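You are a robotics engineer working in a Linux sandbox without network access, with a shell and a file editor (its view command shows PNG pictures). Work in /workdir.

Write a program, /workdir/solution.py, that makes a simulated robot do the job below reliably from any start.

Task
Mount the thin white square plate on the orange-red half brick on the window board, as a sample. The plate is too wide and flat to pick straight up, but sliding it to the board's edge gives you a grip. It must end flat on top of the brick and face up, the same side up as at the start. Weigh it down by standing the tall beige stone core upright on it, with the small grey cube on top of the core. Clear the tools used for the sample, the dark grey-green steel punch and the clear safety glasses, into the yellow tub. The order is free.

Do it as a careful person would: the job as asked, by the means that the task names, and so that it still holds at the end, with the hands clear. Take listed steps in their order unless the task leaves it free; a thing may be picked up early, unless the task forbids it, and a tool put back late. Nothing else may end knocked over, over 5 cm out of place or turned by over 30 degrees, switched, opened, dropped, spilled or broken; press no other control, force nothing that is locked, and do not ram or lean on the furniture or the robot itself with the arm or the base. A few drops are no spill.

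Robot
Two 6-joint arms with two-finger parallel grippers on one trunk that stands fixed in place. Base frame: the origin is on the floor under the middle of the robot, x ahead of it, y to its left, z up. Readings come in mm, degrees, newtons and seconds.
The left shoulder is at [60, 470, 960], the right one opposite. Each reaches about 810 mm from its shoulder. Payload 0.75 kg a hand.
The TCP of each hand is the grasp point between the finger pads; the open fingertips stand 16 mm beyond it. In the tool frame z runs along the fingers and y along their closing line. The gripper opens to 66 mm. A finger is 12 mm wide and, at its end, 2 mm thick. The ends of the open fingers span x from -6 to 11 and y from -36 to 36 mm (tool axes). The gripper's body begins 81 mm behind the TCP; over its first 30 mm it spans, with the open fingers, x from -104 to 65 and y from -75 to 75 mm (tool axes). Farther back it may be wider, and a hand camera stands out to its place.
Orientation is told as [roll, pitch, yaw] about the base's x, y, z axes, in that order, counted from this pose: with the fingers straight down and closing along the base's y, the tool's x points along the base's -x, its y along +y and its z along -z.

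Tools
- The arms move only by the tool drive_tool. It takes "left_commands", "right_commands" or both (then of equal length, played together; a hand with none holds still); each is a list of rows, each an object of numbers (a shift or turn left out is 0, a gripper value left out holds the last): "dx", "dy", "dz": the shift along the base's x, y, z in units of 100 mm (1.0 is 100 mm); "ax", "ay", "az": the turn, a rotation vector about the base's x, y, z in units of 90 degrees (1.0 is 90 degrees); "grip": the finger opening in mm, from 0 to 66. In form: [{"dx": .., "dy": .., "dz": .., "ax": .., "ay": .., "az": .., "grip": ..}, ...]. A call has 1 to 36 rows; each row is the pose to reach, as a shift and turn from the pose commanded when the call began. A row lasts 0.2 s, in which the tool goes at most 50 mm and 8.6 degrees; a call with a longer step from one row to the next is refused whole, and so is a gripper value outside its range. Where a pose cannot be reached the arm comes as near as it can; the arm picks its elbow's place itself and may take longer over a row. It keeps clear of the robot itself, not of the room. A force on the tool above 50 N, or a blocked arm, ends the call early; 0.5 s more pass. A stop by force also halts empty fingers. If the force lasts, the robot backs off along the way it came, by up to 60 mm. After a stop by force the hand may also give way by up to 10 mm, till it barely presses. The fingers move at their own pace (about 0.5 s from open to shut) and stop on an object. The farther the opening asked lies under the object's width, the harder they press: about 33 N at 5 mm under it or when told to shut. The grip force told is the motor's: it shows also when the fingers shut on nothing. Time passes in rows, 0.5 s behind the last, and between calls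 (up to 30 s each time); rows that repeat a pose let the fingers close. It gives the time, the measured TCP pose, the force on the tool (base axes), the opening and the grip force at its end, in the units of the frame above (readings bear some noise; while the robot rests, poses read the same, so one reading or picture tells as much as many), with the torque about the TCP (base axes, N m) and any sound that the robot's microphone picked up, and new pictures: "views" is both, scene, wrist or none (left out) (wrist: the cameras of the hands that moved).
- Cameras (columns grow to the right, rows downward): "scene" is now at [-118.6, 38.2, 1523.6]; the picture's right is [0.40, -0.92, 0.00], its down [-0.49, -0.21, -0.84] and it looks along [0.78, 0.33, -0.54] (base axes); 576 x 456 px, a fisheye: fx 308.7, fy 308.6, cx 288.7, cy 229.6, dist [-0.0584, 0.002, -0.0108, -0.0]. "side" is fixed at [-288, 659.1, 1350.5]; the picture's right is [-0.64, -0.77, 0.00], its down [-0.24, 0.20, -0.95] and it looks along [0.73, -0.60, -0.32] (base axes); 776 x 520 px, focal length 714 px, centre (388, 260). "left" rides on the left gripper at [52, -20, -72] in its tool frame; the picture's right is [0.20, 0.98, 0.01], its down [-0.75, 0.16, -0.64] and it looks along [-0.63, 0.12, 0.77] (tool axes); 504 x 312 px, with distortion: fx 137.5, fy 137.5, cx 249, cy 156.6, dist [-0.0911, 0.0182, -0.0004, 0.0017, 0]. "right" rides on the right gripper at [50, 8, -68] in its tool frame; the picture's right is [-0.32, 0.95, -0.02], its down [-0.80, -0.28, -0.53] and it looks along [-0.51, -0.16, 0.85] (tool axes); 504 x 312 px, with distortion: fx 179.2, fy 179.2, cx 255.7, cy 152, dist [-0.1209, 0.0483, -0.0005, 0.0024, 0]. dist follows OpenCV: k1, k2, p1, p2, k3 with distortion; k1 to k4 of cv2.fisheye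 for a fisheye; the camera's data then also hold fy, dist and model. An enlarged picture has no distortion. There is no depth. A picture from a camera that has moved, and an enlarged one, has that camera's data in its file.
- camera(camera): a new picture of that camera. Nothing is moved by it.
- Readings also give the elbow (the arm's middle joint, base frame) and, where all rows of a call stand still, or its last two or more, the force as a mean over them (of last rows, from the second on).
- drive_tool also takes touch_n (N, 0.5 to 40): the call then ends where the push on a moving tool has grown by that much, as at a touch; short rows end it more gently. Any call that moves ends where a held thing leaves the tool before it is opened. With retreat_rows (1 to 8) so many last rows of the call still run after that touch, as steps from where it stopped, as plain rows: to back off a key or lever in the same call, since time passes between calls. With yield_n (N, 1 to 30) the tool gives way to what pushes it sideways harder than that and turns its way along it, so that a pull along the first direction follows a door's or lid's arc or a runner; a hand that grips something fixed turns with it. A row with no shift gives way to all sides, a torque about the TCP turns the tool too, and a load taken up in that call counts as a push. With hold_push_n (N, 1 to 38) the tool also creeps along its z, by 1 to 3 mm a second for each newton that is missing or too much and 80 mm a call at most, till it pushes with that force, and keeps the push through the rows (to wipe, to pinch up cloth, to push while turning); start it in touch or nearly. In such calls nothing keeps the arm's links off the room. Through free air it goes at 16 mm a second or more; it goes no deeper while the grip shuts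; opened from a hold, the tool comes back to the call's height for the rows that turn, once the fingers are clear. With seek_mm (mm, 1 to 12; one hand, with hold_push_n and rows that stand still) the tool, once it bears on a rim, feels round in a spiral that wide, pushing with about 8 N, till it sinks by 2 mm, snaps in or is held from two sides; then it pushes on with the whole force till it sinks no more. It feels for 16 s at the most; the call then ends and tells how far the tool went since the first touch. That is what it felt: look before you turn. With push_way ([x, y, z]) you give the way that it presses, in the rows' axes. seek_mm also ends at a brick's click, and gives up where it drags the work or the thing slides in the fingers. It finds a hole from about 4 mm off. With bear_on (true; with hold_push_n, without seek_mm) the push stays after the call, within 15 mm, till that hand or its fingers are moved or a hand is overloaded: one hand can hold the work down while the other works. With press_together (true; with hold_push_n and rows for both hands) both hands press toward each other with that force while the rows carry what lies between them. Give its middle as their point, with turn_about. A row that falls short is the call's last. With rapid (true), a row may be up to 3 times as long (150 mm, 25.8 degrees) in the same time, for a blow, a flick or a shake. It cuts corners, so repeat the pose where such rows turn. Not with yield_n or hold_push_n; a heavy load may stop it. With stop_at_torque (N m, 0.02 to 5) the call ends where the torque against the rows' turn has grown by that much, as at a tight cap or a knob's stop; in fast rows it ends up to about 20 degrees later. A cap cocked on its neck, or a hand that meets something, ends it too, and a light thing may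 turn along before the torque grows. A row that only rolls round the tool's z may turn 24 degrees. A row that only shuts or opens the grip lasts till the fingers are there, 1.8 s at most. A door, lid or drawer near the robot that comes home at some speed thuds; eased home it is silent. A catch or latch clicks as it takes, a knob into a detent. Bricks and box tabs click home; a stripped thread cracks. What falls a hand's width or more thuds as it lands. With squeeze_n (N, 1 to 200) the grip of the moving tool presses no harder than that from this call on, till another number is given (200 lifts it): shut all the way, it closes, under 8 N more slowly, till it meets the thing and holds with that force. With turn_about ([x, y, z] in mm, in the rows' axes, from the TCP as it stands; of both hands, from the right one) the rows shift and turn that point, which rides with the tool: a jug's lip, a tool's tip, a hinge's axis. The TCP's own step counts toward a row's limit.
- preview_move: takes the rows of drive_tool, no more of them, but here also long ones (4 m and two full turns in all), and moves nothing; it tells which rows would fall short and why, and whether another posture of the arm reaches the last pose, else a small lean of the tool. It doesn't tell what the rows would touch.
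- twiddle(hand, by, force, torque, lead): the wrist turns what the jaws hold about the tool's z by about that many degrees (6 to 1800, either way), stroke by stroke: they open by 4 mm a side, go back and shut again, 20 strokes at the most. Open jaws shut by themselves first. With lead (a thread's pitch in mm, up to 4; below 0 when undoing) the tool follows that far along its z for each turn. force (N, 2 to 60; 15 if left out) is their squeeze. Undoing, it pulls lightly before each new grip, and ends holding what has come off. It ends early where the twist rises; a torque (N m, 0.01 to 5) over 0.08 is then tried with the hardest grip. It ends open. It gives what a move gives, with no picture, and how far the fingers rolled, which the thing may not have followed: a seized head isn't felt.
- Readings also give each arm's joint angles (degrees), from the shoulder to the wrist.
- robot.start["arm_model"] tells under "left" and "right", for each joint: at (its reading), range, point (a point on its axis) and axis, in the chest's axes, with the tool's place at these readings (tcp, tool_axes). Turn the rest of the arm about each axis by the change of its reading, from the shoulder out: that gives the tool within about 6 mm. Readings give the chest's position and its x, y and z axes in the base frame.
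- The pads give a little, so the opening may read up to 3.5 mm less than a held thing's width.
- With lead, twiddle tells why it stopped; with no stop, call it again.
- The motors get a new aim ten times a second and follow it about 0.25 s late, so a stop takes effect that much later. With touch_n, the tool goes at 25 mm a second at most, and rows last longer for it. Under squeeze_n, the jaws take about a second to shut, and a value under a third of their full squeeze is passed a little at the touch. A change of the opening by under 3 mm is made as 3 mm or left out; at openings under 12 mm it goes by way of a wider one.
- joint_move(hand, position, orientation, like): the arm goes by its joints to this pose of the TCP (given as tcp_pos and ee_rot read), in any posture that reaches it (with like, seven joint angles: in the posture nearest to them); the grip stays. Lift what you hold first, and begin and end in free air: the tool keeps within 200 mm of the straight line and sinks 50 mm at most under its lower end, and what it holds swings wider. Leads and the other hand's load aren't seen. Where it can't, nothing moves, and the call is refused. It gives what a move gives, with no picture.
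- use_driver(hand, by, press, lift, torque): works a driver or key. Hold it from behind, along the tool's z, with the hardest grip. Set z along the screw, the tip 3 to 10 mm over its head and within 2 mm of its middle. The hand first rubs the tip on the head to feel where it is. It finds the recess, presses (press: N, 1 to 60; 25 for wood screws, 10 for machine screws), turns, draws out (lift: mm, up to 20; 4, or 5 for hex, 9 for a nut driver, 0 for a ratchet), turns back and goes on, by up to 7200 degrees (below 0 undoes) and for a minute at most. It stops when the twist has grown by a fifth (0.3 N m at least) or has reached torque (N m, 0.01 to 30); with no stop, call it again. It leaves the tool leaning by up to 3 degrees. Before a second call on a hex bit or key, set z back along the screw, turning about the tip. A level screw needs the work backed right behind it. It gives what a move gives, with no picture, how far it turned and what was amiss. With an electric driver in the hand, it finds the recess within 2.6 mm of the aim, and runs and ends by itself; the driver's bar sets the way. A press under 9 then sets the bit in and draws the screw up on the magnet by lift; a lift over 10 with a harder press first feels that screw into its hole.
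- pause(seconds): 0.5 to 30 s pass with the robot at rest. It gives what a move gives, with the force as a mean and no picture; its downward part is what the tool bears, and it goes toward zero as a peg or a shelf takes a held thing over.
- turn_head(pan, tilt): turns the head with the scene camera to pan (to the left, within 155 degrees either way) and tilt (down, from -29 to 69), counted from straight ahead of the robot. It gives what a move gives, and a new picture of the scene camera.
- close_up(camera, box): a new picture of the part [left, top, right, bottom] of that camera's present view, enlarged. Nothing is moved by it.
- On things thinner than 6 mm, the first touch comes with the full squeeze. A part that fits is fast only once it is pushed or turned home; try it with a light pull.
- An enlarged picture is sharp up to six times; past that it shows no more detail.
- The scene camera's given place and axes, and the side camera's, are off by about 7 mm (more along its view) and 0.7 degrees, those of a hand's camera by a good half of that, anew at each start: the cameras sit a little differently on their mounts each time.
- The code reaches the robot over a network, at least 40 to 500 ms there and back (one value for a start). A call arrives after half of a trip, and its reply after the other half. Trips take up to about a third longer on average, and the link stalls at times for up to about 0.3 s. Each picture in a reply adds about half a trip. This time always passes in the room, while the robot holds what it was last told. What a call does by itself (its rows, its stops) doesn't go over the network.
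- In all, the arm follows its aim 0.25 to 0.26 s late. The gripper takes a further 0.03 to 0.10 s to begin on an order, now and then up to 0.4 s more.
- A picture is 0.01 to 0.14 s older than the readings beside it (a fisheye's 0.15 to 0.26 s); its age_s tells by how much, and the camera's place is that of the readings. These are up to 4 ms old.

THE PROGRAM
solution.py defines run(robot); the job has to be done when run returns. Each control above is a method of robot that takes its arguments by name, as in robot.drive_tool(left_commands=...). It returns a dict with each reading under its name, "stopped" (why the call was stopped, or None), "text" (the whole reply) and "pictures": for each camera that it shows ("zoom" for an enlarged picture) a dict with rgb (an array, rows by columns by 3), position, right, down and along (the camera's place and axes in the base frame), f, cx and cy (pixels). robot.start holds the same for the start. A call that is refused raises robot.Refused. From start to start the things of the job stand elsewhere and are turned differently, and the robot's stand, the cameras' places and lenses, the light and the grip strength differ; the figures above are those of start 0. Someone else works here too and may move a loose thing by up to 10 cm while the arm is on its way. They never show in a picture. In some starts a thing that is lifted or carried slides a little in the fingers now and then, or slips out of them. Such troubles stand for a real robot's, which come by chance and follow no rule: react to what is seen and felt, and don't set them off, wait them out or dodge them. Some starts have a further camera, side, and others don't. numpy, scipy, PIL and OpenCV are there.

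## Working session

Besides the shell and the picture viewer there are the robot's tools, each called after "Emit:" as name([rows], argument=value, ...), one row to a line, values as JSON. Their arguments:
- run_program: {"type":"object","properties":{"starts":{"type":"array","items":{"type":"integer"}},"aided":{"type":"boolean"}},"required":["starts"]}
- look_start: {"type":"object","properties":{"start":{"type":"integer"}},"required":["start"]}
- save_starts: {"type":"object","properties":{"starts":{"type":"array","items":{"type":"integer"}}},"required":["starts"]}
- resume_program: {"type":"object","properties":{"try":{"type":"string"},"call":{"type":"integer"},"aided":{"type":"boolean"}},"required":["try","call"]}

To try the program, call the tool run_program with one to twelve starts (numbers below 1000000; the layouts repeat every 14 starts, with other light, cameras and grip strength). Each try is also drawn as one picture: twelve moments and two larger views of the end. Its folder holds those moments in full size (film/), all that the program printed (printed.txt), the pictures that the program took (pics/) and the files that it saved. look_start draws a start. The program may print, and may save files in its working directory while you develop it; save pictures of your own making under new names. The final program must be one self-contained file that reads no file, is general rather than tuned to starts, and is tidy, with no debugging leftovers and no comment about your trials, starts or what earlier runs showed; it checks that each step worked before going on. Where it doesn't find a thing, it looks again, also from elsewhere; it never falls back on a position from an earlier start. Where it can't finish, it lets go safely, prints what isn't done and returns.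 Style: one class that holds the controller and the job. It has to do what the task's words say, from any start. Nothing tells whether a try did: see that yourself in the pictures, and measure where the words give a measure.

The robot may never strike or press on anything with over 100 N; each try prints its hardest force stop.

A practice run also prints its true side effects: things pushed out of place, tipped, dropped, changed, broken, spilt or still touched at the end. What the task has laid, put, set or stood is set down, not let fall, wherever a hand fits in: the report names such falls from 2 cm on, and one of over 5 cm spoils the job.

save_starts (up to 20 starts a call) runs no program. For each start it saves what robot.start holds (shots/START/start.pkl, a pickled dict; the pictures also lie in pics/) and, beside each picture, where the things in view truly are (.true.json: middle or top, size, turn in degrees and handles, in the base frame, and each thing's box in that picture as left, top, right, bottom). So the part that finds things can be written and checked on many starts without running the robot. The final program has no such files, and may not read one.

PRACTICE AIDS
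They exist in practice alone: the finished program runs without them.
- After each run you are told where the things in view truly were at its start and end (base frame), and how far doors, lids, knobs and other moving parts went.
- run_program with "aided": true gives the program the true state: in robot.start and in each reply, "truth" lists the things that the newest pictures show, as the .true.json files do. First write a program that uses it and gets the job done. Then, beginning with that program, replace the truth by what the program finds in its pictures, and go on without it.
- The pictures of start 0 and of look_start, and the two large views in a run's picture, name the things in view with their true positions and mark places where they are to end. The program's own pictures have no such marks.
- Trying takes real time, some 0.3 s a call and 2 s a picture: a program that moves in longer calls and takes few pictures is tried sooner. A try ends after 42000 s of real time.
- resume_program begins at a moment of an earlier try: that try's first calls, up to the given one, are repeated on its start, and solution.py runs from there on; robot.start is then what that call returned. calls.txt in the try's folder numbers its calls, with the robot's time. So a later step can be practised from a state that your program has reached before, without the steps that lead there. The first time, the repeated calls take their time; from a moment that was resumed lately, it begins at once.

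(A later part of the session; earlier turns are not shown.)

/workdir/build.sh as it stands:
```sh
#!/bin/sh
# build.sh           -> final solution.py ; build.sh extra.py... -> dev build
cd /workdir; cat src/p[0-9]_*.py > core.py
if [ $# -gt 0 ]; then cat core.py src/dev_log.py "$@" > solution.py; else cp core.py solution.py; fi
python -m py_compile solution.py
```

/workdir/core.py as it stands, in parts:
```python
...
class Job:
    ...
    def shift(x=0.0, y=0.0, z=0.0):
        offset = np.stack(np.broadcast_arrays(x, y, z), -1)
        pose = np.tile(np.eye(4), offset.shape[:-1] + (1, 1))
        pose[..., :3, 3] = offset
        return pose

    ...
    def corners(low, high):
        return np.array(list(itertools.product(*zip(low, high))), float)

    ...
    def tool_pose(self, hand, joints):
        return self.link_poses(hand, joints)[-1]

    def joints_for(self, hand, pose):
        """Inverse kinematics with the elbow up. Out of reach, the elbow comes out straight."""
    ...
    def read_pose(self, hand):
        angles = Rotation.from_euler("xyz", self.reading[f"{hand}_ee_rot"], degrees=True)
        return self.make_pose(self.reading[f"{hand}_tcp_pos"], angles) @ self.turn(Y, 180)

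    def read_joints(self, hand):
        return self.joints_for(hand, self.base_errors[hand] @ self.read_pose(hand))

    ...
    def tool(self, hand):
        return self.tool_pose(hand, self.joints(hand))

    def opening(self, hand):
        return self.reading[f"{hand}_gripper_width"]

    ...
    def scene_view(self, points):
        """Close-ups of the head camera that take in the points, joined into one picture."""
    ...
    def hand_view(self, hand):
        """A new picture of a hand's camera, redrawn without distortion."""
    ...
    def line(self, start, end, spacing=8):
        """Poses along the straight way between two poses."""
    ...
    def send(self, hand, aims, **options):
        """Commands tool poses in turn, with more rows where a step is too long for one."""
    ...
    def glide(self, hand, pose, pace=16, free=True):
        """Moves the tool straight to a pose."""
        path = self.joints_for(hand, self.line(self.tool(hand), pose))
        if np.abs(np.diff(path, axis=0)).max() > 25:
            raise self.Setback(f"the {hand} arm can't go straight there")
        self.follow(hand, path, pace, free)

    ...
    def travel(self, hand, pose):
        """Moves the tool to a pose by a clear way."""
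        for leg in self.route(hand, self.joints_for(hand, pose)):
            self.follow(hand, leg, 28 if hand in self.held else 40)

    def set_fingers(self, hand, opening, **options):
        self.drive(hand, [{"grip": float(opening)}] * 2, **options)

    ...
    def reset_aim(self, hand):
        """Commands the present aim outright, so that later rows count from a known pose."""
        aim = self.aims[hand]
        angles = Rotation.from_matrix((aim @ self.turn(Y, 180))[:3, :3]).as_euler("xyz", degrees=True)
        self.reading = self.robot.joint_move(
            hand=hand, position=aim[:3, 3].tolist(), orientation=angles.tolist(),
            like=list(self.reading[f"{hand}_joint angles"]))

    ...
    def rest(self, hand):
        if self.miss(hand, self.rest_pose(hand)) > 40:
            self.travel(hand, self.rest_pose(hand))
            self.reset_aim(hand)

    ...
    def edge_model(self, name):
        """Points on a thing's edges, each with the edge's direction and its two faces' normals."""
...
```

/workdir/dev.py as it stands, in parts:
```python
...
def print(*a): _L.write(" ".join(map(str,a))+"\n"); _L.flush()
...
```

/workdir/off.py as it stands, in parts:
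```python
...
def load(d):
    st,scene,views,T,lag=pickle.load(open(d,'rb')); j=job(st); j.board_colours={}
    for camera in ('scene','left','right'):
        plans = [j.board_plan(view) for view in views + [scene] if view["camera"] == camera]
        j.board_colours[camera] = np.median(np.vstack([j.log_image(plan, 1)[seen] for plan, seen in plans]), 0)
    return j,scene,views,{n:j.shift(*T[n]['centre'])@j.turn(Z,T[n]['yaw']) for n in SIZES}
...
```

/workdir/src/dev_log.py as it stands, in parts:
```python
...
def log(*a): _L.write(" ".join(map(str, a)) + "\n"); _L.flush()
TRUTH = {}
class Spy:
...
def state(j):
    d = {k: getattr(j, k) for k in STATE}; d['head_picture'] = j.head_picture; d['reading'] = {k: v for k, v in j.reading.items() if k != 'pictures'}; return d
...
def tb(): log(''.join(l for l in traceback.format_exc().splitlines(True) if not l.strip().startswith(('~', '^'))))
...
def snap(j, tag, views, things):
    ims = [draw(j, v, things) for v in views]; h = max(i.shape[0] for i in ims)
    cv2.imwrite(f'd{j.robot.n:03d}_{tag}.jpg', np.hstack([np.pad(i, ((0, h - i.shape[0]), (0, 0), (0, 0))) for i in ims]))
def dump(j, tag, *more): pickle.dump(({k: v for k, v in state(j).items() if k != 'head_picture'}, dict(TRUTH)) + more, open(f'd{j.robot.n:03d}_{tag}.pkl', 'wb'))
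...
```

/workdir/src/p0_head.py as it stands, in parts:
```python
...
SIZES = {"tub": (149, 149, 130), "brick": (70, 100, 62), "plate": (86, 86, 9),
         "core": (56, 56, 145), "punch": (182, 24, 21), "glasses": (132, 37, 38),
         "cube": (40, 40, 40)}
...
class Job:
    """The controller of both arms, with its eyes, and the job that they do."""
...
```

```bash
cd /workdir && for s in 16 14 19; do echo "=== $s"; sed -n '/^CAL/,$p' runs/012_start$s/log.txt | cut -c1-230 | head -64; done
```

```text
=== 16
CAL 55 [ 302.4 -332.   857.6] ['left', 'right'] {'left': array([ 1. ,  0.3, -0.5, -2.7, -1.7,  1.2]), 'right': array([ 0.2, -0.1, -0.3, -1.9, -0.6,  2.1])}
SURVEY 57 cpu37 tub[163 654  65]e[ 8 -4  1]0.67 bri[ 52 218  31]e[ 6 -2  1]0.65 pla[163 319   4]e[ 4 -4  0]0.56 cor[157 210  72]e[ 2 -2  1]0.54 pun[ 85 486  10]e[ 2 -4  1]0.39 gla[ 39 553  19]e[ 6 -3  1]0.60 cub[219 429  20]e[ 5 -
DRAG [ -16.9   18.7 -146.    34.2]
   58 fingers 24 -> 24.4 force 0.2
   59 t174 l to [120.2 315.5 136.3] err [-0.7 -1.3  7.3] rot 1.1 q [53 44 37 -3 74  8] F [-10  12  -2] w 24.4
   60 t176 l to [170.  320.   66.3] err [-5.5 -2.6 -3.7] rot 0.8 q [49 57 27 -2 73  5] F [-17  21  -2] w 24.4
 relocate pla[163 319   4]e[ 4 -4  0] scene:0.40/59% left:0.62/86%
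    -> pla[167 319   4]e[ 8 -4  0]
   63 t179 l to [174.9 320.4  41.3] err [-0.5 -1.  -1. ] rot 0.3 q [49 58 30 -1 68  4] F [0 0 5] w 24.4
   64 t180 l to [174.9 320.4  41.3] err [ 0.9 -1.  10.1] rot 1.0 q [48 57 30 -1 68  4] F [ 14 -16  -2] w 24.4
   65 t182 l to [174.9 320.4  41.3] err [ 2.4  0.7 -3.7] rot 0.1 q [48 58 30 -1 68  4] F [-14  15   1] w 24.4
   66 t183 l to [174.9 320.4  41.3] err [-1.1 -1.2 -3.9] rot 0.4 q [49 58 30 -1 68  4] F [ 21 -23  -2] w 24.4
   67 t184 l* to [174.9 320.4  31.3] err [-2.1  0.7 -0.6] rot 0.3 q [49 57 33 -2 66  4] F [ 25 -27   0] w 24.4
   68 t185 l* to [174.9 320.4  28.8] err [ 1.9 -4.4  8.4] rot 1.6 q [49 57 32 -2 65  4] F [-21  23  -3] w 24.4
   69 t192 l* to [ 26.4 341.5  26.8] err [-0.5  4.2  1.6] rot 0.6 q [59 28 87 -9 41 20] F [ 12 -16  -1] w 24.4
   70 t194 l to [ 25.5 345.6  68.4] err [ 1.5 -1.7  5.7] rot 1.0 q [59 25 83 -8 47 19] F [ 1 -1 -8] w 24.4
   71 t200 l to [-213.   786.2  292.4] err [-1.2 -2.3 -5.8] rot 1.1 q [ -1 -45 109   0 117  70] F [ 6 -1  7] w 24.4
SURVEY 74 cpu48 tub[163 654  65]e[ 8 -4  1]0.67 bri[ 52 218  31]e[ 6 -2  1]0.65 pla[ 88 344   4]e[ 3 -2  0]0.49 cor[157 210  72]e[ 2 -2  1]0.54 pun[ 73 451  10]e[-13 -38   1]0.39 gla[ 40 555  19]e[ 7 -1  1]0.60 cub[219 429  20]e[ 
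SURVEY 76 cpu58 tub[163 654  65]e[ 8 -4  1]0.67 bri[ 52 219  31]e[ 6 -2  1]0.65 pla[ 88 344   4]e[ 3 -2  0]0.49 cor[158 209  72]e[ 3 -2  1]0.54 pun[ 73 452  10]e[-13 -38   1]0.39 gla[ 39 553  19]e[ 6 -3  1]0.60 cub[219 429  20]e[ 
SURVEY 78 cpu67 tub[163 654  65]e[ 8 -4  1]0.67 bri[ 52 218  31]e[ 6 -2  1]0.65 pla[ 88 344   4]e[ 3 -2  0]0.49 cor[157 210  72]e[ 2 -2  1]0.54 pun[ 85 489  10]e[ 3 -2  1]0.38 gla[ 39 553  19]e[ 6 -3  1]0.61 cub[219 429  20]e[ 4 -
DRAG [-28.1  -5.4 -73.6   2.6]
   79 fingers 24 -> 24.4 force 0.1
   81 t240 l to [ 94.9 341.6  66. ] err [ 1.7 -1.7  6.8] rot 1.3 q [ 48  50  36  10  86 -57] F [ 6 -6  6] w 24.4
 relocate pla[ 88 344   4]e[ 3 -2  0] scene:0.47/91% left:0.54/88%
    -> pla[ 92 342   4]e[ 7 -5  0]
   84 t243 l to [ 99.4 339.7  41. ] err [-1.2  0.4 -0.8] rot 0.4 q [ 48  53  37  10  84 -57] F [-11  12   1] w 24.4
   85 t244 l to [ 99.4 339.7  41. ] err [-0.1 -1.  -1.2] rot 0.2 q [ 48  53  37  10  84 -57] F [-16  17  -2] w 24.4
   86 t245 l to [ 99.4 339.7  41. ] err [ 0.2 -1.9  4. ] rot 0.6 q [ 48  53  37  10  83 -57] F [ 24 -26   2] w 24.4
   87 t246 l to [ 99.4 339.7  41. ] err [-0.6 -1.   1.7] rot 0.3 q [ 48  53  37  10  83 -57] F [ 3 -4  5] w 24.4
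   88 t248 l* to [ 99.4 339.7  31. ] err [-0.7  1.9 -0.8] rot 0.2 q [ 48  52  40  10  81 -58] F [-7  7  2] w 24.4
   89 t248 l* to [ 99.4 339.7  28.5] err [-0.2  1.1 -0.8] rot 0.3 q [ 48  53  39  10  81 -58] F [-21  21  -2] w 24.4
   90 t250 l* to [ 99.4 339.7  26. ] err [0.2 0.9 1.4] rot 0.2 q [ 48  53  39  10  81 -58] F [ 13 -13  13] w 24.1
   91 t251 l* to [ 99.4 339.7  23.5] err [0.6 0.5 3.9] rot 0.1 q [ 48  53  40  10  81 -58] F [ 13 -14  14] w 24.1
   92 t255 l* to [ 25.9 335.8  21.5] err [4.  0.9 6.3] rot 0.9 q [ 54  39  65  10  68 -55] F [ 12 -14   0] w 24.1
   93 t257 l to [ 29.9 337.1  67.8] err [ 0.3  2.9 -0.5] rot 0.6 q [ 53  37  61  10  74 -55] F [-2  1 -8] w 24.4
   95 t266 l to [-213.   786.2  292.4] err [-0.3  2.5  0.5] rot 1.0 q [ -3 -44 108   0 117  68] F [6 0 6] w 24.4
SURVEY 98 cpu78 tub[163 654  65]e[ 8 -4  1]0.67 bri[ 52 218  31]e[ 6 -2  1]0.65 pla[ 24 340   4]e[ 5 -3  0]0.50 cor[157 210  72]e[ 2 -2  1]0.54 pun[ 73 452  10]e[-13 -38   1]0.38 gla[ 39 553  19]e[ 6 -3  1]0.61 cub[219 429  20]e[ 
SURVEY 100 cpu89 tub[163 654  65]e[ 8 -4  1]0.67 bri[ 52 218  31]e[ 6 -2  1]0.65 pla[ 24 340   4]e[ 5 -3  0]0.49 cor[157 210  72]e[ 2 -2  1]0.54 pun[ 74 453  10]e[-12 -36   1]0.38 gla[ 39 554  19]e[ 7 -2  1]0.61 cub[219 429  20]e[
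SURVEY 102 cpu101 tub[163 654  65]e[ 8 -4  1]0.67 bri[ 52 219  31]e[ 6 -2  1]0.65 pla[ 24 340   4]e[ 5 -3  0]0.50 cor[157 210  72]e[ 2 -2  1]0.54 pun[ 73 452  10]e[-13 -38   1]0.38 gla[ 39 553  19]e[ 6 -3  1]0.61 cub[219 429  20]e
SURVEY 104 cpu114 tub[163 654  65]e[ 8 -4  1]0.67 bri[ 52 219  31]e[ 6 -2  1]0.65 pla[ 24 340   4]e[ 5 -3  0]0.49 cor[158 209  72]e[ 3 -2  1]0.54 pun[ 73 451  10]e[-13 -38   1]0.38 gla[ 40 556  19]e[7 0 1]0.61 cub[219 429  20]e[ 4
SURVEY 106 cpu126 tub[163 654  65]e[ 8 -4  1]0.67 bri[ 52 218  31]e[ 6 -2  1]0.65 pla[ 24 340   4]e[ 5 -3  0]0.49 cor[157 210  72]e[ 2 -2  1]0.54 pun[ 74 457  10]e[-11 -32   1]0.38 gla[ 39 553  19]e[ 6 -3  1]0.61 cub[219 429  20]e
=== 14
CAL 54 [ 365.9 -288.   860.1] ['left', 'right'] {'left': array([-0. ,  0.3, -0.4,  0.4, -0.4, -2.8]), 'right': array([-0.6,  0.5, -0.2,  1.6,  0.2,  0.5])}
SURVEY 57 cpu34 tub[164 696  65]e[ 3 -1 -1]0.60 bri[ 51 234  31]e[ 3 -1 -1]0.62 pla[191 331   4]e[-1 -2  0]0.71 cor[218 208  72]e[ 0 -2  0]0.59 pun[ 98 497  10]e[ 2 -3 -1]0.48 gla[ 32 440  19]e[ 2 -1 -1]0.56 cub[184 556  20]e[ 3 -
SURVEY 60 cpu43 tub[164 696  65]e[ 3 -1 -1]0.60 bri[ 51 233  31]e[ 2 -1 -1]0.62 pla[191 331   4]e[-1 -2  0]0.71 cor[218 208  72]e[ 0 -1  0]0.60 pun[ 98 497  10]e[ 2 -3 -1]0.48 gla[ 32 440  19]e[ 2 -1 -1]0.55 cub[184 556  20]e[ 3 -
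SURVEY 63 cpu52 tub[164 696  65]e[ 3 -1 -1]0.60 bri[ 51 233  31]e[ 2 -1 -1]0.62 pla[191 331   4]e[-1 -2  0]0.71 cor[219 208  72]e[ 0 -1  0]0.60 pun[ 98 497  10]e[ 2 -3 -1]0.49 gla[ 32 441  19]e[ 2  0 -1]0.55 cub[184 556  20]e[ 3 -
SURVEY 66 cpu61 tub[164 696  65]e[ 3 -1 -1]0.60 bri[ 51 233  31]e[ 2 -1 -1]0.62 pla[191 331   4]e[-1 -2  0]0.71 cor[218 208  72]e[ 0 -1  0]0.60 pun[ 98 497  10]e[ 2 -3 -1]0.49 gla[ 32 440  19]e[ 2 -1 -1]0.55 cub[184 556  20]e[ 3 -
SURVEY 69 cpu71 tub[164 696  65]e[ 3 -1 -1]0.61 bri[ 51 233  31]e[ 2 -1 -1]0.63 pla[191 331   4]e[-1 -2  0]0.71 cor[218 208  72]e[ 0 -1  0]0.60 pun[ 99 498  10]e[ 2 -2 -1]0.49 gla[ 32 440  19]e[ 2 -1 -1]0.55 cub[184 556  20]e[ 3 -
SURVEY 72 cpu81 tub[164 696  65]e[ 3 -1 -1]0.61 bri[ 52 233  31]e[ 3 -1 -1]0.62 pla[191 331   4]e[-1 -2  0]0.71 cor[218 208  72]e[ 0 -1  0]0.60 pun[ 98 497  10]e[ 2 -3 -1]0.48 gla[ 32 440  19]e[ 2 -1 -1]0.56 cub[184 556  20]e[ 3 -
SURVEY 75 cpu90 tub[164 696  65]e[ 3 -1 -1]0.60 bri[ 51 233  31]e[ 3 -1 -1]0.62 pla[191 331   4]e[-1 -2  0]0.71 cor[218 208  72]e[ 0 -1  0]0.60 pun[ 98 497  10]e[ 2 -3 -1]0.49 gla[ 32 440  19]e[ 2 -1 -1]0.56 cub[184 556  20]e[ 3 -
SURVEY 78 cpu98 tub[164 696  65]e[ 3 -1 -1]0.61 bri[ 51 233  31]e[ 2 -1 -1]0.62 pla[191 331   4]e[-1 -2  0]0.71 cor[218 208  72]e[ 0 -1  0]0.60 pun[ 98 497  10]e[ 2 -3 -1]0.48 gla[ 32 440  19]e[ 2 -1 -1]0.55 cub[184 556  20]e[ 3 -
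SURVEY 81 cpu107 tub[164 696  65]e[ 3 -1 -1]0.60 bri[ 52 233  31]e[ 3 -1 -1]0.62 pla[191 331   4]e[-1 -2  0]0.71 cor[218 208  72]e[ 0 -1  0]0.60 pun[ 99 498  10]e[ 2 -2 -1]0.49 gla[ 32 440  19]e[ 2 -1 -1]0.56 cub[184 556  20]e[ 3 
=== 19
CAL 58 [ 264.  -360.   870.3] ['left', 'right'] {'left': array([-0.1, -0.1,  0.1,  1.8, -1.8, -0.1]), 'right': array([-0.3,  0.1, -0.1, -0.6,  0.7, -2.3])}
SURVEY 61 cpu36 tub[170 666  65]e[ 6 -2 -1]0.61 bri[ 73 226  31]e[ 1 -2  0]0.63 pla[162 338   4]e[ 2 -2  0]0.70 cor[159 218  72]e[-1 -3  0]0.50 pun[107 497  10]e[ 3 -4  0]0.47 gla[ 42 495  19]e[ 2 -3  0]0.66 cub[184 432  20]e[ 1 -
DRAG [ -17.9    9.3 -147.5   -3.6]
   62 fingers 24 -> 24.0 force 0.0
   63 t187 l to [ 50.8 660.1 314.2] err [ 1.9 -0.1  0.8] rot 0.5 q [ 39 -18  85  -4 100  51] F [ -8   8 -10] w 24.0
   64 t191 l to [119.1 340.  136.3] err [-0.6 -2.1  0.7] rot 0.2 q [60 29 61 -7 66 16] F [-10  19  -5] w 24.0
   65 t193 l to [169.1 338.1  66.3] err [1.3 1.8 2.4] rot 0.7 q [55 36 62 -5 57 12] F [ 0 -1  6] w 24.0
 relocate pla[162 338   4]e[ 2 -2  0] scene:0.52/65% left:0.74/91%
    -> pla[164 335   4]e[ 4 -5  0]
   68 t197 l to [171.3 335.5  41.3] err [-0.3 -0.6 -1.2] rot 0.3 q [55 39 63 -5 54 12] F [ 1 -2  6] w 24.0
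   69 t198 l to [171.3 335.5  41.3] err [-1.3 -1.1  0.4] rot 0.3 q [55 39 63 -5 55 12] F [  9 -13  -5] w 24.0
   70 t199 l to [171.3 335.5  41.3] err [-0.8 -0.8  0.6] rot 0.1 q [55 39 63 -5 55 12] F [ 10 -14  -4] w 24.0
   71 t201 l* to [171.3 335.5  31.3] err [ 0.5  0.4 -0.2] rot 0.2 q [55 39 64 -5 53 12] F [ 1 -4  6] w 24.0
   72 t202 l* to [171.3 335.5  28.8] err [ 0.8  0.7 -0.6] rot 0.1 q [55 40 64 -5 52 12] F [ 2 -4  6] w 24.0
   73 t203 l* to [171.3 335.5  26.3] err [0.9 0.5 0.8] rot 0.2 q [55 40 65 -5 52 12] F [ 3 -5  7] w 24.0
   74 t204 l* to [171.3 335.5  23.8] err [ 1.6 -0.4  3.6] rot 0.4 q [55 40 65 -5 52 12] F [ 2 -3  9] w 23.8
   75 t210 l* to [ 23.8 337.5  21.8] err [2.6 0.6 5.4] rot 0.7 q [ 70  27  88 -15  44  34] F [  8 -18  -2] w 24.0
   76 t212 l to [ 26.4 338.1  67.1] err [1.  2.4 0.1] rot 0.4 q [ 70  23  84 -13  50  32] F [ 1  0 -9] w 24.0
   77 t219 l to [-72.4 833.4 279.7] err [-0.6  0.3  0.9] rot 0.3 q [  0 -45 108   0 117  70] F [ 7 -2  8] w 24.0
SURVEY 81 cpu49 tub[170 666  65]e[ 6 -2 -1]0.61 bri[ 73 226  31]e[ 1 -2  0]0.63 pla[ 19 338   4]e[ 2 -2  0]0.65 cor[159 218  72]e[-1 -3  0]0.50 pun[107 497  10]e[ 3 -4  0]0.46 gla[ 42 495  19]e[ 2 -3  0]0.66 cub[186 432  20]e[ 3 -
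PICK plate right b-18 l76
   82 fingers 40 -> 40.0 force 0.1
   83 t238 r to [-167.4   76.   300.3] err [-0.6  1.  -0. ] rot 0.1 q [ 80 -35 100   0 105  68] F [ 1 -6 -9] w 40.0
   85 t250 r to [-75.4 369.9  44.3] err [0.9 0.5 6.9] rot 0.9 q [  97   52   65  -66  105 -147] F [  4 -18   3] w 40.0
 relocate pla[ 19 338   4]e[ 2 -2  0] scene:0.64/90% right:0.63/93%
    -> pla[ 18 333   4]e[ 2 -8  0]
   88 t254 r to [-62.1 359.3  40.7] err [0.6 0.1 8.8] rot 1.1 q [  96   49   69  -66  103 -144] F [-3 18 -7] w 40.0
   89 t255 r to [-62.1 359.3  40.7] err [ 1.4  0.  -0.4] rot 0.1 q [  96   50   70  -66  103 -145] F [ 0 -1  4] w 40.0
   90 t256 r to [-62.1 359.3  40.7] err [ 0.6  0.2 -1.4] rot 0.2 q [  96   50   69  -66  103 -145] F [ 2 -9  4] w 40.0
   91 t257 r to [-62.1 359.3  40.7] err [-0.4 -0.1 -1.1] rot 0.1 q [  96   50   69  -66  103 -145] F [ 0  8 -7] w 40.0
   92 t259 r to [-32.  348.4  32.7] err [-1.5  0.1  2.6] rot 0.3 q [  93   49   74  -67  100 -143] F [-4 20 -7] w 39.8
   93 t260 r to [-32.  348.4  32.7] err [0.1 0.2 1.1] rot 0.2 q [  93   49   74  -67   99 -143] F [-2  1  4] w 39.8
   94 t262 r* to [-21.1 344.4  29.8] err [-2.1  1.   3.3] rot 0.7 q [  92   48   75  -68   98 -142] F [-3 20 -4] w 39.6
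   95 fingers 0 -> 0.0 force 25.6
   96 fingers 40 -> 39.6 force 0.2
   97 t267 r to [-75.8 364.3  44.3] err [ 0.7  0.6 -0.1] rot 0.1 q [  98   51   67  -65  105 -146] F [  4 -18   4] w 40.0
!! SETBACK in pick the fingers missed the plate
   99 t281 r to [-167.4   76.   300.3] err [ 0.7  1.1 -0.4] rot 0.3 q [ 80 -35 100   0 105  71] F [4 8 8] w 40.0
   100 t285 r to [-108.1 -106.   279.7] err [ 0.9  1.  -0.5] rot 0.4 q [  1 -45 108   0 116  71] F [7 2 7] w 40.0
SURVEY 104 cpu64 tub[170 666  65]e[ 6 -2 -1]0.61 bri[ 73 227  31]e[ 1 -2  0]0.63 pla[  9 343   4]e[ 2 -1  0]0.65 cor[159 218  72]e[-1 -3  0]0.51 pun[107 497  10]e[ 3 -4  0]0.47 gla[ 42 495  19]e[ 2 -3  0]0.66 cub[184 432  20]e[ 1 
PICK plate right b-18 l76
   105 fingers 40 -> 40.0 force 0.0
   106 t309 r to [-167.4   76.   300.3] err [ 0.3  1.7 -0.2] rot 0.3 q [ 80 -35 100   0 105  71] F [ 2 -4 -4] w 40.0
   108 t321 r to [-86.  374.5  44.6] err [-1.4 -1.2  2.5] rot 0.6 q [  99   53   62  -65  107 -147] F [  3 -16   3] w 40.0
 relocate pla[  9 343   4]e[ 2 -1  0] scene:0.63/92% right:0.71/100%
    -> pla[ 10 338   4]e[ 3 -6  0]
   111 t325 r to [-71.6 365.1  40.9] err [-0.3 -0.5  9.6] rot 1.2 q [  97   50   67  -65  105 -145] F [-5 23 -7] w 40.0
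   112 t326 r to [-71.6 365.1  40.9] err [ 0.8 -0.2  0.7] rot 0.2 q [  97   51   67  -66  104 -145] F [-1 -1  4] w 40.0
   113 t328 r to [-41.5 354.1  32.9] err [-1.2  1.   1. ] rot 0.2 q [  94   50   72  -67  101 -144] F [-3 20 -7] w 40.0
   114 t329 r to [-41.5 354.1  32.9] err [0.2 0.2 0.9] rot 0.4 q [  94   50   72  -67  100 -143] F [-2 19 -7] w 39.8
   115 t330 r* to [-30.6 350.1  30. ] err [-0.2  0.1  1.2] rot 0.2 q [  93   49   74  -67   99 -143] F [-3 20 -6] w 39.8
   116 fingers 0 -> 0.0 force 25.7
   117 fingers 40 -> 39.8 force 0.1
   118 t335 r to [-85.3 370.   44.6] err [ 1.1  0.2 -1.5] rot 0.3 q [  98   53   64  -65  106 -147] F [  4 -20   4] w 40.0
!! SETBACK in pick the fingers missed the plate
   120 t349 r to [-167.4   76.   300.3] err [1.1 1.  0.4] rot 0.3 q [ 80 -35 100   0 105  71] F [3 7 7] w 40.0
   121 t354 r to [-108.1 -106.   279.7] err [-0.1  0.9 -0.1] rot 0.4 q [  1 -45 108   0 116  71] F [6 3 8] w 40.0
SURVEY 125 cpu83 tub[170 666  65]e[ 6 -2 -1]0.61 bri[ 73 227  31]e[ 1 -2  0]0.63 pla[  6 340   4]e[ 3 -2  0]0.65 cor[159 218  72]e[-1 -3  0]0.50 pun[107 497  10]e[ 3 -4  0]0.47 gla[ 42 496  19]e[ 2 -2  0]0.65 cub[184 432  20]e[ 1 
PICK plate right b-18 l76
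   126 fingers 40 -> 40.0 force 0.0
   127 t375 r to [-167.4   76.   300.3] err [ 0.  -0.9 -0.1] rot 0.0 q [ 80 -35 100   0 105  71] F [ 0 -8 -9] w 40.0
   129 t387 r to [-86.8 371.1  44.1] err [-1. -2. -5.] rot 0.8 q [  99   53   64  -65  107 -147] F [  4 -20   4] w 40.0
 relocate pla[  6 340   4]e[ 3 -2  0] scene:0.64/92% right:0.72/100%
    -> pla[  8 336   4]e[ 4 -6  0]
```

```bash
cd /workdir && ls runs/012_start19/*.jpg; sed -n '/^CAL/,$p' runs/012_start19/log.txt | cut -c1-200 | sed -n '65,80p'; cat mont.py
```

```text
runs/012_start19/d061_survey.jpg
runs/012_start19/d067_re_plate.jpg
runs/012_start19/d081_survey.jpg
runs/012_start19/d087_re_plate.jpg
runs/012_start19/d104_survey.jpg
runs/012_start19/d110_re_plate.jpg
runs/012_start19/d125_survey.jpg
runs/012_start19/d131_re_plate.jpg
runs/012_start19/d147_survey.jpg
runs/012_start19/d153_re_plate.jpg
runs/012_start19/d186_survey.jpg
   132 t391 r to [-72.1 362.   40.5] err [1.2 0.2 4.5] rot 0.5 q [  97   51   68  -65  105 -145] F [-5 22 -7] w 40.0
   133 t392 r to [-72.1 362.   40.5] err [-0.  -0.3 -3.9] rot 0.3 q [  97   51   68  -65  104 -144] F [ 1 -1  4] w 40.0
   134 t394 r to [-72.1 362.   40.5] err [-0.4  1.8  2.3] rot 0.6 q [  97   51   68  -65  104 -145] F [ 0 -2 -8] w 40.0
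   135 t395 r to [-72.1 362.   40.5] err [-0.2 -0.2  0.5] rot 0.2 q [  97   51   68  -65  104 -145] F [0 4 3] w 40.0
   136 t396 r to [-42.  351.1  32.5] err [-0.7  0.3  0.7] rot 0.3 q [  94   49   73  -66  100 -143] F [-3 18 -7] w 40.0
   137 t398 r* to [-31.  347.1  29.6] err [-0.3  0.3  2.2] rot 0.1 q [  93   49   74  -67   99 -143] F [-2 19 -6] w 39.8
   138 fingers 0 -> 0.0 force 25.5
   139 fingers 40 -> 39.8 force 0.1
   140 t403 r to [-85.7 367.   44.1] err [ 1.6 -0.4 -1. ] rot 0.7 q [  98   52   65  -65  106 -146] F [  4 -20   3] w 40.0
!! SETBACK in pick the fingers missed the plate
   142 t417 r to [-167.4   76.   300.3] err [0.2 0.1 1.6] rot 0.6 q [ 80 -35 100   0 105  70] F [0 6 9] w 40.0
   143 t421 r to [-108.1 -106.   279.7] err [1.  0.1 0. ] rot 0.4 q [  1 -45 108   0 116  71] F [6 3 7] w 40.0
SURVEY 147 cpu99 tub[171 666  65]e[ 6 -2 -1]0.61 bri[ 73 226  31]e[ 1 -2  0]0.63 pla[ 12 339   4]e[ 3 -2  0]0.64 cor[159 218  72]e[-1 -3  0]0.50 pun[107 497  10]e[ 3 -4  0]0.47 gla[ 42 495  19]e[ 2 -3
PICK plate right b-18 l76
   148 fingers 40 -> 40.0 force 0.0
   149 t443 r to [-167.4   76.   300.3] err [-0.2 -0.6 -1.8] rot 0.6 q [ 80 -35 100   0 105  72] F [ 1 -6 -9] w 40.0
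import sys,cv2,numpy as np
def mont(ims,cols,out,scale=1.0):
    ims=[cv2.imread(i) if isinstance(i,str) else i for i in ims]
    ims=[cv2.resize(i,None,fx=scale,fy=scale,interpolation=cv2.INTER_CUBIC if scale>1 else cv2.INTER_AREA) for i in ims]
    h=max(i.shape[0] for i in ims); w=max(i.shape[1] for i in ims)
    rows=(len(ims)+cols-1)//cols
    M=np.zeros((rows*h,cols*w,3),np.uint8)
    for k,i in enumerate(ims):
        if i.ndim==2: i=cv2.cvtColor(i,cv2.COLOR_GRAY2BGR)
        M[k//cols*h:k//cols*h+i.shape[0],k%cols*w:k%cols*w+i.shape[1]]=i
    cv2.imwrite(out,M)
if __name__=='__main__':
    mont(sys.argv[4:],int(sys.argv[2]),sys.argv[1],float(sys.argv[3]))
```

View /workdir/runs/012_start19/d087_re_plate.jpg

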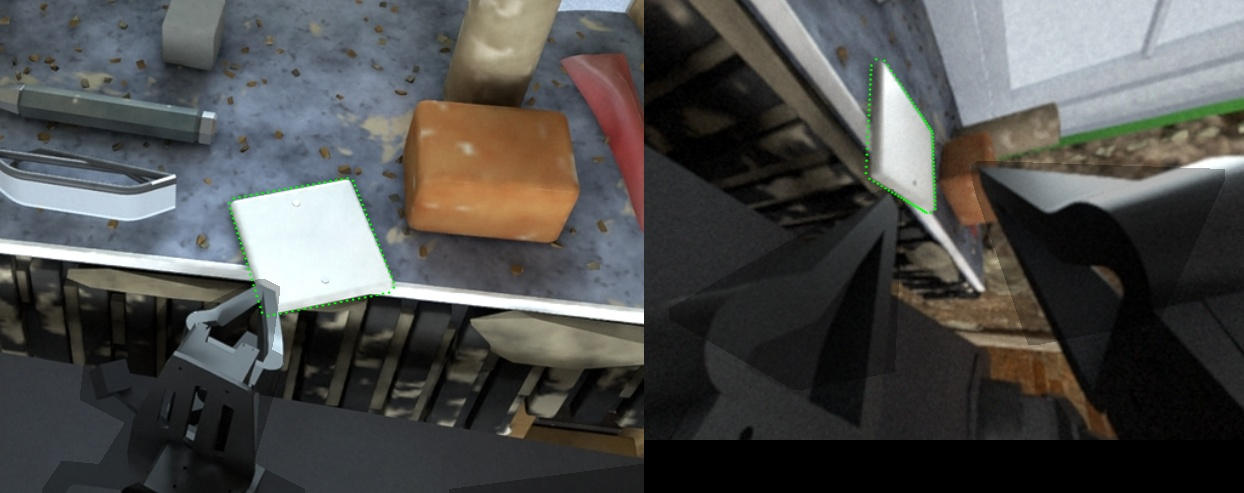

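```bash
cd /workdir && sed -n '92,99p' runs/012_start19/calls.txt | cut -c1-200; cat > e8.py <<'EOF'
def resumed(robot, path):
    st = pickle.load(open(path, 'rb'))
    if isinstance(st, tuple): st = {**pickle.load(open(path.rsplit('/', 1)[0] + '/state.pkl', 'rb')), **st[0]}
    j = Job.__new__(Job); j.__dict__.update(st); j.robot = Spy(robot); j.edge_models = {n: j.edge_model(n) for n in SIZES}
    j.reading = j.robot.pause(seconds=0.5)
    return j
def run(robot):
    try:
        j = resumed(robot, '/workdir/runs/012_start19/d087_re_plate.pkl')
        h = 'right'; j.aims[h] = j.read_pose(h)
        def shot(tag):
            v = [j.scene_view(j.corners((-70, -70, -40), (70, 70, 40)) + j.tool(h)[:3, 3]), j.hand_view(h)]
            snap(j, tag, v, {}); t = TRUTH['plate']; log(tag, t, (np.linalg.inv(j.tool(h)) @ np.r_[t['centre'], 1])[:3], j.opening(h))
        shot('open')
        for w in (20, 12, 0):
            j.set_fingers(h, w); shot('w%d' % w)
        j.glide(h, j.shift(z=30) @ j.tool(h), 8); shot('lift')
    except Exception: tb()
EOF
./build.sh e8.py
```

```text
92 258.9 s drive_tool
93 260.1 s drive_tool
94 261.7 s drive_tool
95 263.2 s drive_tool
96 264.6 s drive_tool
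97 266.8 s drive_tool
98 276.2 s drive_tool
99 280.8 s drive_tool
```

Emit:
resume_program(try="012_start19", call=94, aided=true)

```text
start 19: the program ran to its end; ended at 273 s after 15 calls; force stops 0; side effects: none; picture: runs/013_start19/film.png
truly, at the start (base frame, mm): safety glasses middle [285.0, 139.0, 889.0], turned -90.0 degrees; rinsing tub middle [403.0, 314.0, 936.0], turned -96.0 degrees; masonry punch middle [349.0, 145.0, 881.0], turned -91.0 degrees; blank face plate middle [411.0, -14.0, 875.0], turned -158.0 degrees; half brick middle [327.0, -129.0, 901.0], turned -177.0 degrees; stone core middle [416.0, -133.0, 943.0], turned -8.0 degrees; cement mortar cube middle [430.0, 83.0, 890.0], turned -95.0 degrees; yellow card middle [272.0, 441.0, 871.0], its own corners [[246.0, 468.0, 871.0], [248.0, 413.0, 871.0], [298.0, 415.0, 871.0], [296.0, 470.0, 871.0]], 100% lying open; front window right casement middle [591.0, -7.0, 1452.0], turned to 0.0 degrees (shut 0.0, open 75.0); laser level head middle [356.0, 579.0, 1025.0], turned to 0.0 degrees (shut 0.0, open 360.0)
truly, at the end (base frame, mm): safety glasses middle [285.0, 139.0, 889.0], turned -90.0 degrees; rinsing tub middle [403.0, 314.0, 936.0], turned -96.0 degrees; masonry punch middle [349.0, 145.0, 881.0], turned -91.0 degrees; blank face plate middle [284.0, -24.0, 875.0], turned -159.0 degrees; half brick middle [327.0, -129.0, 901.0], turned -177.0 degrees; stone core middle [416.0, -133.0, 943.0], turned -8.0 degrees; cement mortar cube middle [430.0, 83.0, 890.0], turned -95.0 degrees; laser level head middle [356.0, 579.0, 1025.0], turned to 0.0 degrees (shut 0.0, open 360.0); scrap of red barrier tape middle [399.0, -238.0, 876.0], its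 own corners [[318.0, -236.0, 871.0], [333.0, -285.0, 875.0], [479.0, -241.0, 873.0], [465.0, -193.0, 871.0]], 81% lying open; laser level power button middle [285.0, 594.0, 912.0], slid to -0.0 (shut 0.0, open 3.0); laser level middle [351.0, 580.0, 991.0], turned -101.0 degrees; yellow card middle [272.0, 441.0, 871.0], its own corners [[246.0, 468.0, 871.0], [248.0, 413.0, 871.0], [298.0, 415.0, 871.0], [296.0, 470.0, 871.0]], 100% lying open; offcut of red cord middle [324.0, 697.0, 875.0]
truly, parts that move: front window right casement turns from 0 (shut) to 75 (open) degrees: 0 at the start, 0 to 0 on the way, 0 at the end; laser level head turns from 0 (shut) to 360 (open) degrees: 0 at the start, 0 to 0 on the way, 0 at the end; laser level power button slides from 0 (shut) to 3 (open) mm: -0 at the start, -0 to -0 on the way, -0 at the end; front window left casement turns from 0 (shut) to 75 (open) degrees: 0 at the start, 0 to 0 on the way, 0 at the end
```

```bash
cd /workdir && cat runs/013_start19/log.txt | cut -c1-260; ls runs/013_start19; python mont.py v/a.jpg 2 0.75 runs/013_start19/d*.jpg
```

```text
open {'name': 'blank face plate', 'centre': [284.0, -24.0, 880.0], 'size': [86.0, 86.0, 9.0], 'yaw': -158.0, 'tilt': 8, 'foot_top_z': [868.0, 892.0]} [ 8.8 -9.3 60.1] 39.6
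   4 fingers 20 -> 19.6 force 0.0
w20 {'name': 'blank face plate', 'centre': [284.0, -24.0, 875.0], 'size': [86.0, 86.0, 9.0], 'yaw': -159.0, 'tilt': 0, 'foot_top_z': [870.0, 880.0]} [  9.4 -12.7  58.8] 19.6
   7 fingers 12 -> 11.6 force 0.0
w12 {'name': 'blank face plate', 'centre': [284.0, -24.0, 875.0], 'size': [86.0, 86.0, 9.0], 'yaw': -159.0, 'tilt': 0, 'foot_top_z': [870.0, 880.0]} [  9.5 -12.7  58.8] 11.6
   10 fingers 0 -> 0.0 force 25.5
w0 {'name': 'blank face plate', 'centre': [284.0, -24.0, 875.0], 'size': [86.0, 86.0, 9.0], 'yaw': -159.0, 'tilt': 0, 'foot_top_z': [870.0, 880.0]} [  9.5 -12.7  58.8] 0.0
   13 t272 r to [-21.2 344.3  61.4] err [ 1.1  4.1 23.1] rot 3.1 q [  92   42   75  -68   99 -146] F [ 0 -2 -7] w 0.0
lift {'name': 'blank face plate', 'centre': [284.0, -24.0, 875.0], 'size': [86.0, 86.0, 9.0], 'yaw': -159.0, 'tilt': 0, 'foot_top_z': [870.0, 880.0]} [  0.8 -62.7  73.5] 0.0
calls.txt
d003_open.jpg
d006_w20.jpg
d009_w12.jpg
d012_w0.jpg
d015_lift.jpg
film
film.png
log.txt
pics
printed.txt
solution.py
```

View /workdir/v/a.jpg

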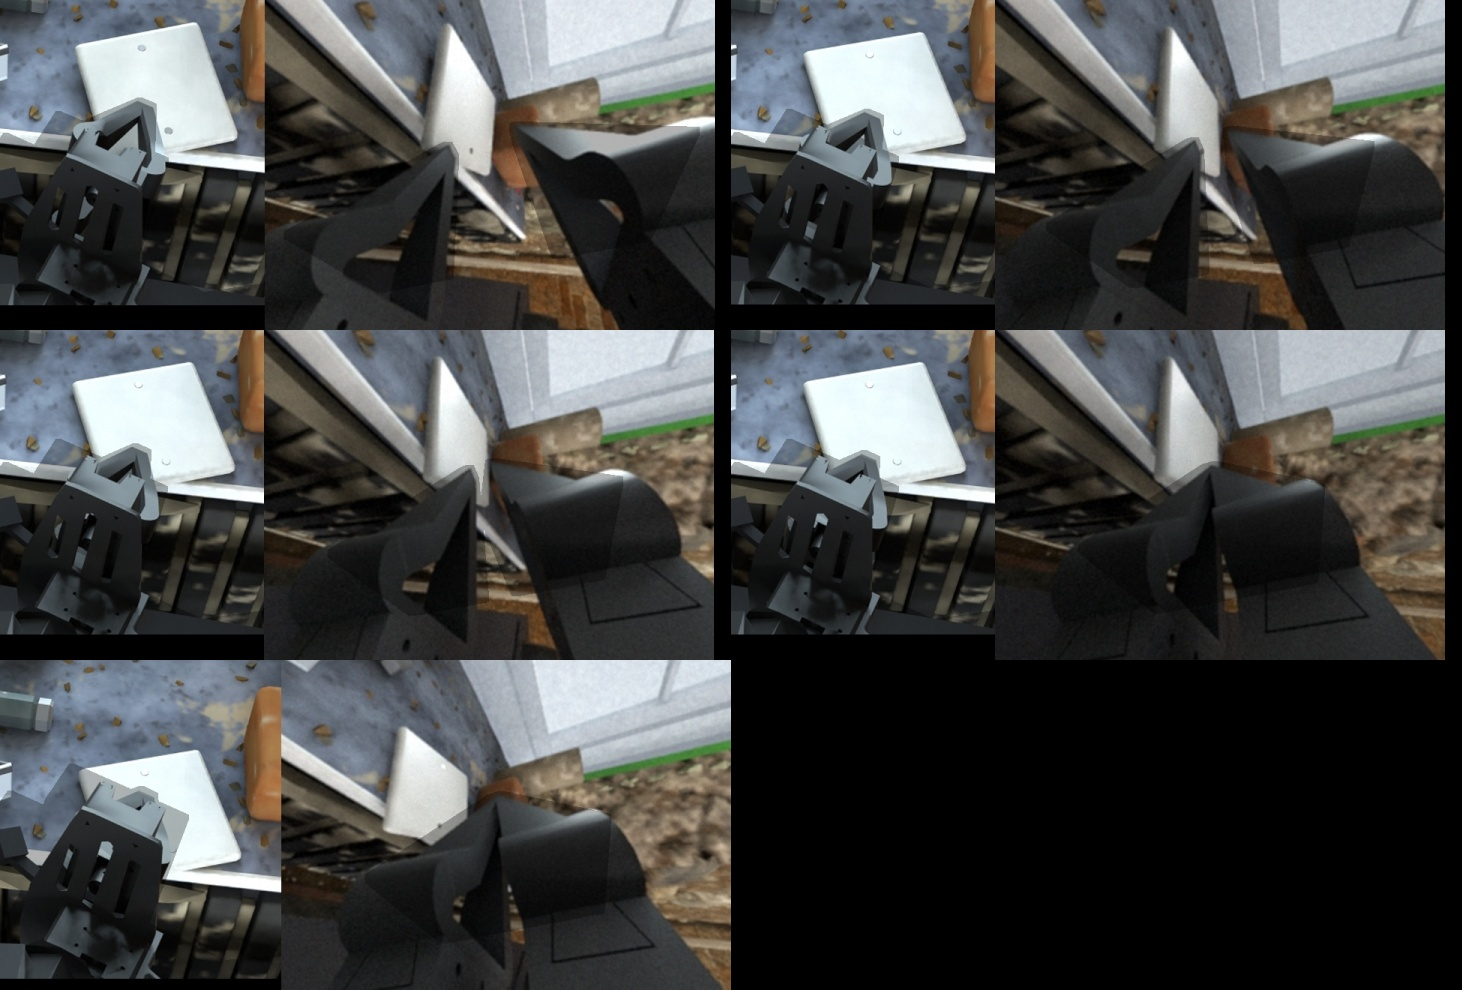

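```bash
cd /workdir && python - <<'EOF'
s=open('e8.py').read()
open('src/dev_log.py','a').write(s[:s.index('def run')])
EOF
cat > e9.py <<'EOF'
def run(robot):
    try:
        j = resumed(robot, '/workdir/runs/012_start19/d087_re_plate.pkl')
        h = 'right'; j.aims[h] = j.read_pose(h)
        j.glide(h, j.shift(z=60) @ j.tool(h), 16, free=False); j.reset_aim(h); j.rest(h)
        h = 'left'; D = []
        def go(c, rows=2):
            j.send(h, [np.linalg.inv(j.base_errors[h]) @ j.tool_pose(h, c)] * rows); D.append((c.copy(), j.read_joints(h), j.reading['t']))
        for q in ([55, 42, 35, -1, 68, 4], [45, 15, 85, -25, 60, 100]):
            j.travel(h, j.tool_pose(h, np.array(q, float)))
            c = j.joints_for(h, j.base_errors[h] @ j.aims[h])
            for _ in range(3): go(c)
            for k, step, n in ((1, 0.25, 14), (2, 0.2, 10), (0, 0.15, 6), (4, 0.25, 7)):
                for sgn in (-1, 1, -1) if k == 1 else (-1, 1):
                    for _ in range(n):
                        c[k] += sgn * step; go(c)
            for d in (2.5, -2.5, 2, -2, 3, -3, 3):
                c[1] += d; go(c); go(c)
        pickle.dump(D, open('D.pkl', 'wb'))
    except Exception: tb()
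EOF
./build.sh e9.py
```

```text
(no output)
```

Emit:
resume_program(try="012_start19", call=94)

```text
start 19: the program ran to its end; ended at 417 s after 114 calls; force stops 0; side effects: none; picture: runs/014_start19/film.png
truly, at the start (base frame, mm): safety glasses middle [285.0, 139.0, 889.0], turned -90.0 degrees; rinsing tub middle [403.0, 314.0, 936.0], turned -96.0 degrees; masonry punch middle [349.0, 145.0, 881.0], turned -91.0 degrees; blank face plate middle [411.0, -14.0, 875.0], turned -158.0 degrees; half brick middle [327.0, -129.0, 901.0], turned -177.0 degrees; stone core middle [416.0, -133.0, 943.0], turned -8.0 degrees; cement mortar cube middle [430.0, 83.0, 890.0], turned -95.0 degrees; yellow card middle [272.0, 441.0, 871.0], its own corners [[246.0, 468.0, 871.0], [248.0, 413.0, 871.0], [298.0, 415.0, 871.0], [296.0, 470.0, 871.0]], 100% lying open; front window right casement middle [591.0, -7.0, 1452.0], turned to 0.0 degrees (shut 0.0, open 75.0); laser level head middle [356.0, 579.0, 1025.0], turned to 0.0 degrees (shut 0.0, open 360.0)
truly, at the end (base frame, mm): safety glasses middle [285.0, 139.0, 889.0], turned -90.0 degrees; rinsing tub middle [403.0, 314.0, 936.0], turned -96.0 degrees; masonry punch middle [349.0, 145.0, 881.0], turned -91.0 degrees; blank face plate middle [284.0, -23.0, 875.0], turned -158.0 degrees; half brick middle [327.0, -129.0, 901.0], turned -177.0 degrees; stone core middle [416.0, -133.0, 943.0], turned -8.0 degrees; cement mortar cube middle [430.0, 83.0, 890.0], turned -95.0 degrees; scrap of red barrier tape middle [399.0, -238.0, 876.0], its own corners [[318.0, -236.0, 871.0], [333.0, -285.0, 875.0], [479.0, -241.0, 873.0], [465.0, -193.0, 871.0]], 81% lying open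; front window right casement middle [591.0, -7.0, 1452.0], turned to 0.0 degrees (shut 0.0, open 75.0)
truly, parts that move: front window right casement turns from 0 (shut) to 75 (open) degrees: 0 at the start, 0 to 0 on the way, 0 at the end; laser level head turns from 0 (shut) to 360 (open) degrees: 0 at the start, 0 to 0 on the way, 0 at the end; laser level power button slides from 0 (shut) to 3 (open) mm: -0 at the start, -0 to -0 on the way, -0 at the end
```

```bash
cd /workdir && cat runs/014_start19/log.txt | cut -c1-200 | tail -12; sed -i 's/\[45, 15, 85, -25, 60, 100\]/[60, 5, 90, -25, 60, 100]/; s/^        pickle.dump(D/            pickle.dump(D/' e9.py; ./build.sh e9.py
```

```text
   6 t284 r to [-108.1 -106.   279.7] err [ 0.5  0.7 -0.4] rot 0.4 q [  1 -45 108   0 117  71] F [6 3 7] w 40.0
   8 t292 l to [ 74.8 296.3 246.9] err [ 1.1 -0.5 -0. ] rot 0.3 q [66 29 45 -8 72 15] F [-10  23 -12] w 24.0
   9 t294 l to [184.7 292.1 176.9] err [-2.9 -1.3  0.7] rot 0.4 q [55 42 36 -1 68  4] F [-17  24  -9] w 24.0
Traceback (most recent call last):
  File "solution.py", line 1328, in run
    j.travel(h, j.tool_pose(h, np.array(q, float)))
  File "solution.py", line 534, in travel
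    for leg in self.route(hand, self.joints_for(hand, pose)):
  File "solution.py", line 439, in route
    raise self.Setback(f"the {hand} arm has no clear way")
<run_path>.Job.Setback: the left arm has no clear way
```

Emit:
resume_program(try="012_start19", call=94)

```text
start 19: the program ran to its end; ended at 545 s after 221 calls; force stops 0; side effects: none; picture: runs/015_start19/film.png
truly, at the start (base frame, mm): safety glasses middle [285.0, 139.0, 889.0], turned -90.0 degrees; rinsing tub middle [403.0, 314.0, 936.0], turned -96.0 degrees; masonry punch middle [349.0, 145.0, 881.0], turned -91.0 degrees; blank face plate middle [411.0, -14.0, 875.0], turned -158.0 degrees; half brick middle [327.0, -129.0, 901.0], turned -177.0 degrees; stone core middle [416.0, -133.0, 943.0], turned -8.0 degrees; cement mortar cube middle [430.0, 83.0, 890.0], turned -95.0 degrees; yellow card middle [272.0, 441.0, 871.0], its own corners [[246.0, 468.0, 871.0], [248.0, 413.0, 871.0], [298.0, 415.0, 871.0], [296.0, 470.0, 871.0]], 100% lying open; front window right casement middle [591.0, -7.0, 1452.0], turned to 0.0 degrees (shut 0.0, open 75.0); laser level head middle [356.0, 579.0, 1025.0], turned to 0.0 degrees (shut 0.0, open 360.0)
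truly, at the end (base frame, mm): safety glasses middle [285.0, 139.0, 889.0], turned -90.0 degrees; rinsing tub middle [403.0, 314.0, 936.0], turned -96.0 degrees; masonry punch middle [349.0, 145.0, 881.0], turned -91.0 degrees; blank face plate middle [284.0, -24.0, 875.0], turned -158.0 degrees; half brick middle [327.0, -129.0, 901.0], turned -177.0 degrees; stone core middle [416.0, -133.0, 943.0], turned -8.0 degrees; cement mortar cube middle [430.0, 83.0, 890.0], turned -95.0 degrees; scrap of red barrier tape middle [399.0, -238.0, 876.0], its own corners [[318.0, -236.0, 871.0], [333.0, -285.0, 875.0], [479.0, -241.0, 873.0], [465.0, -193.0, 871.0]], 81% lying open; yellow card middle [272.0, 441.0, 871.0], its own corners [[246.0, 468.0, 871.0], [248.0, 413.0, 871.0], [298.0, 415.0, 871.0], [296.0, 470.0, 871.0]], 100% lying open
truly, parts that move: front window right casement turns from 0 (shut) to 75 (open) degrees: 0 at the start, 0 to 0 on the way, 0 at the end; laser level head turns from 0 (shut) to 360 (open) degrees: 0 at the start, 0 to 0 on the way, 0 at the end; laser level power button slides from 0 (shut) to 3 (open) mm: -0 at the start, -0 to -0 on the way, -0 at the end
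```

```bash
cd /workdir && python - <<'EOF'
import pickle,numpy as np
try:
    import matplotlib; matplotlib.use('Agg'); import matplotlib.pyplot as plt; ok=1
except Exception as e: ok=0; print(e)
D=pickle.load(open('runs/015_start19/D.pkl','rb'))
C=np.array([d[0] for d in D]);Q=np.array([d[1] for d in D]); n=len(D)//2
import cv2
im=np.full((900,1300,3),255,np.uint8)
for p in range(2):
    c=C[p*n:(p+1)*n];q=Q[p*n:(p+1)*n]
    for k,col in ((0,(200,0,0)),(1,(0,0,220)),(2,(0,150,0)),(4,(200,0,200))):
        for arr,th in ((c,1),(q,2)):
            pts=np.c_[20+12*np.arange(n),p*450+170-(arr[:,k]-c[0,k])*60].astype(np.int32)
            cv2.polylines(im,[pts],False,col,1,cv2.LINE_AA)
            if th==2:
                for x in pts: cv2.circle(im,tuple(map(int,x)),3,col,-1)
    for g in range(-4,3): cv2.line(im,(0,p*450+170-g*60),(1300,p*450+170-g*60),(220,220,220),1); cv2.putText(im,str(g),(0,p*450+170-g*60),0,0.4,(0,0,0))
cv2.imwrite('v/a.png',im)
np.set_printoptions(precision=2,suppress=True,linewidth=200)
for p in range(2): print((Q-C)[p*n:p*n+45,1]); print((Q-C)[(p+1)*n-14:(p+1)*n,1])
EOF
```

```text
No module named 'matplotlib'
[0.39 0.39 0.39 0.97 1.   1.4  1.69 1.97 2.18 2.43 2.71 2.95 2.51 2.66 2.7  3.03 3.18 3.01 2.58 2.5  2.07 1.98 1.71 1.43 1.28 0.91 0.62 0.37 0.49 0.37 0.26 0.53 0.94 1.06 1.31 1.56 2.01 2.24 2.33
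 2.61 2.9  3.16 2.69 2.96 2.83]
[ 0.6   0.6   2.68  2.68  0.66  0.66  2.58  2.6   0.59  0.59  2.29  2.25 -0.08  0.11]
[ 2.14  2.14  2.14  2.01  2.24  2.24  2.36  1.99  2.18  1.96  2.09  1.99  2.17  2.13  2.02  2.11  2.08  1.81  1.58  1.36  1.11  0.81  0.59  0.33  0.07  0.01 -0.02 -0.09 -0.05  0.04 -0.12  0.14  0.41
  0.65  0.9   1.15  1.42  1.65  1.89  2.05  2.21  2.27  2.39  2.05  2.24]
[-0.18 -0.18  1.98  1.98 -0.02 -0.02  1.89  1.85 -0.22 -0.15  2.05  2.05  0.08  0.1 ]
```

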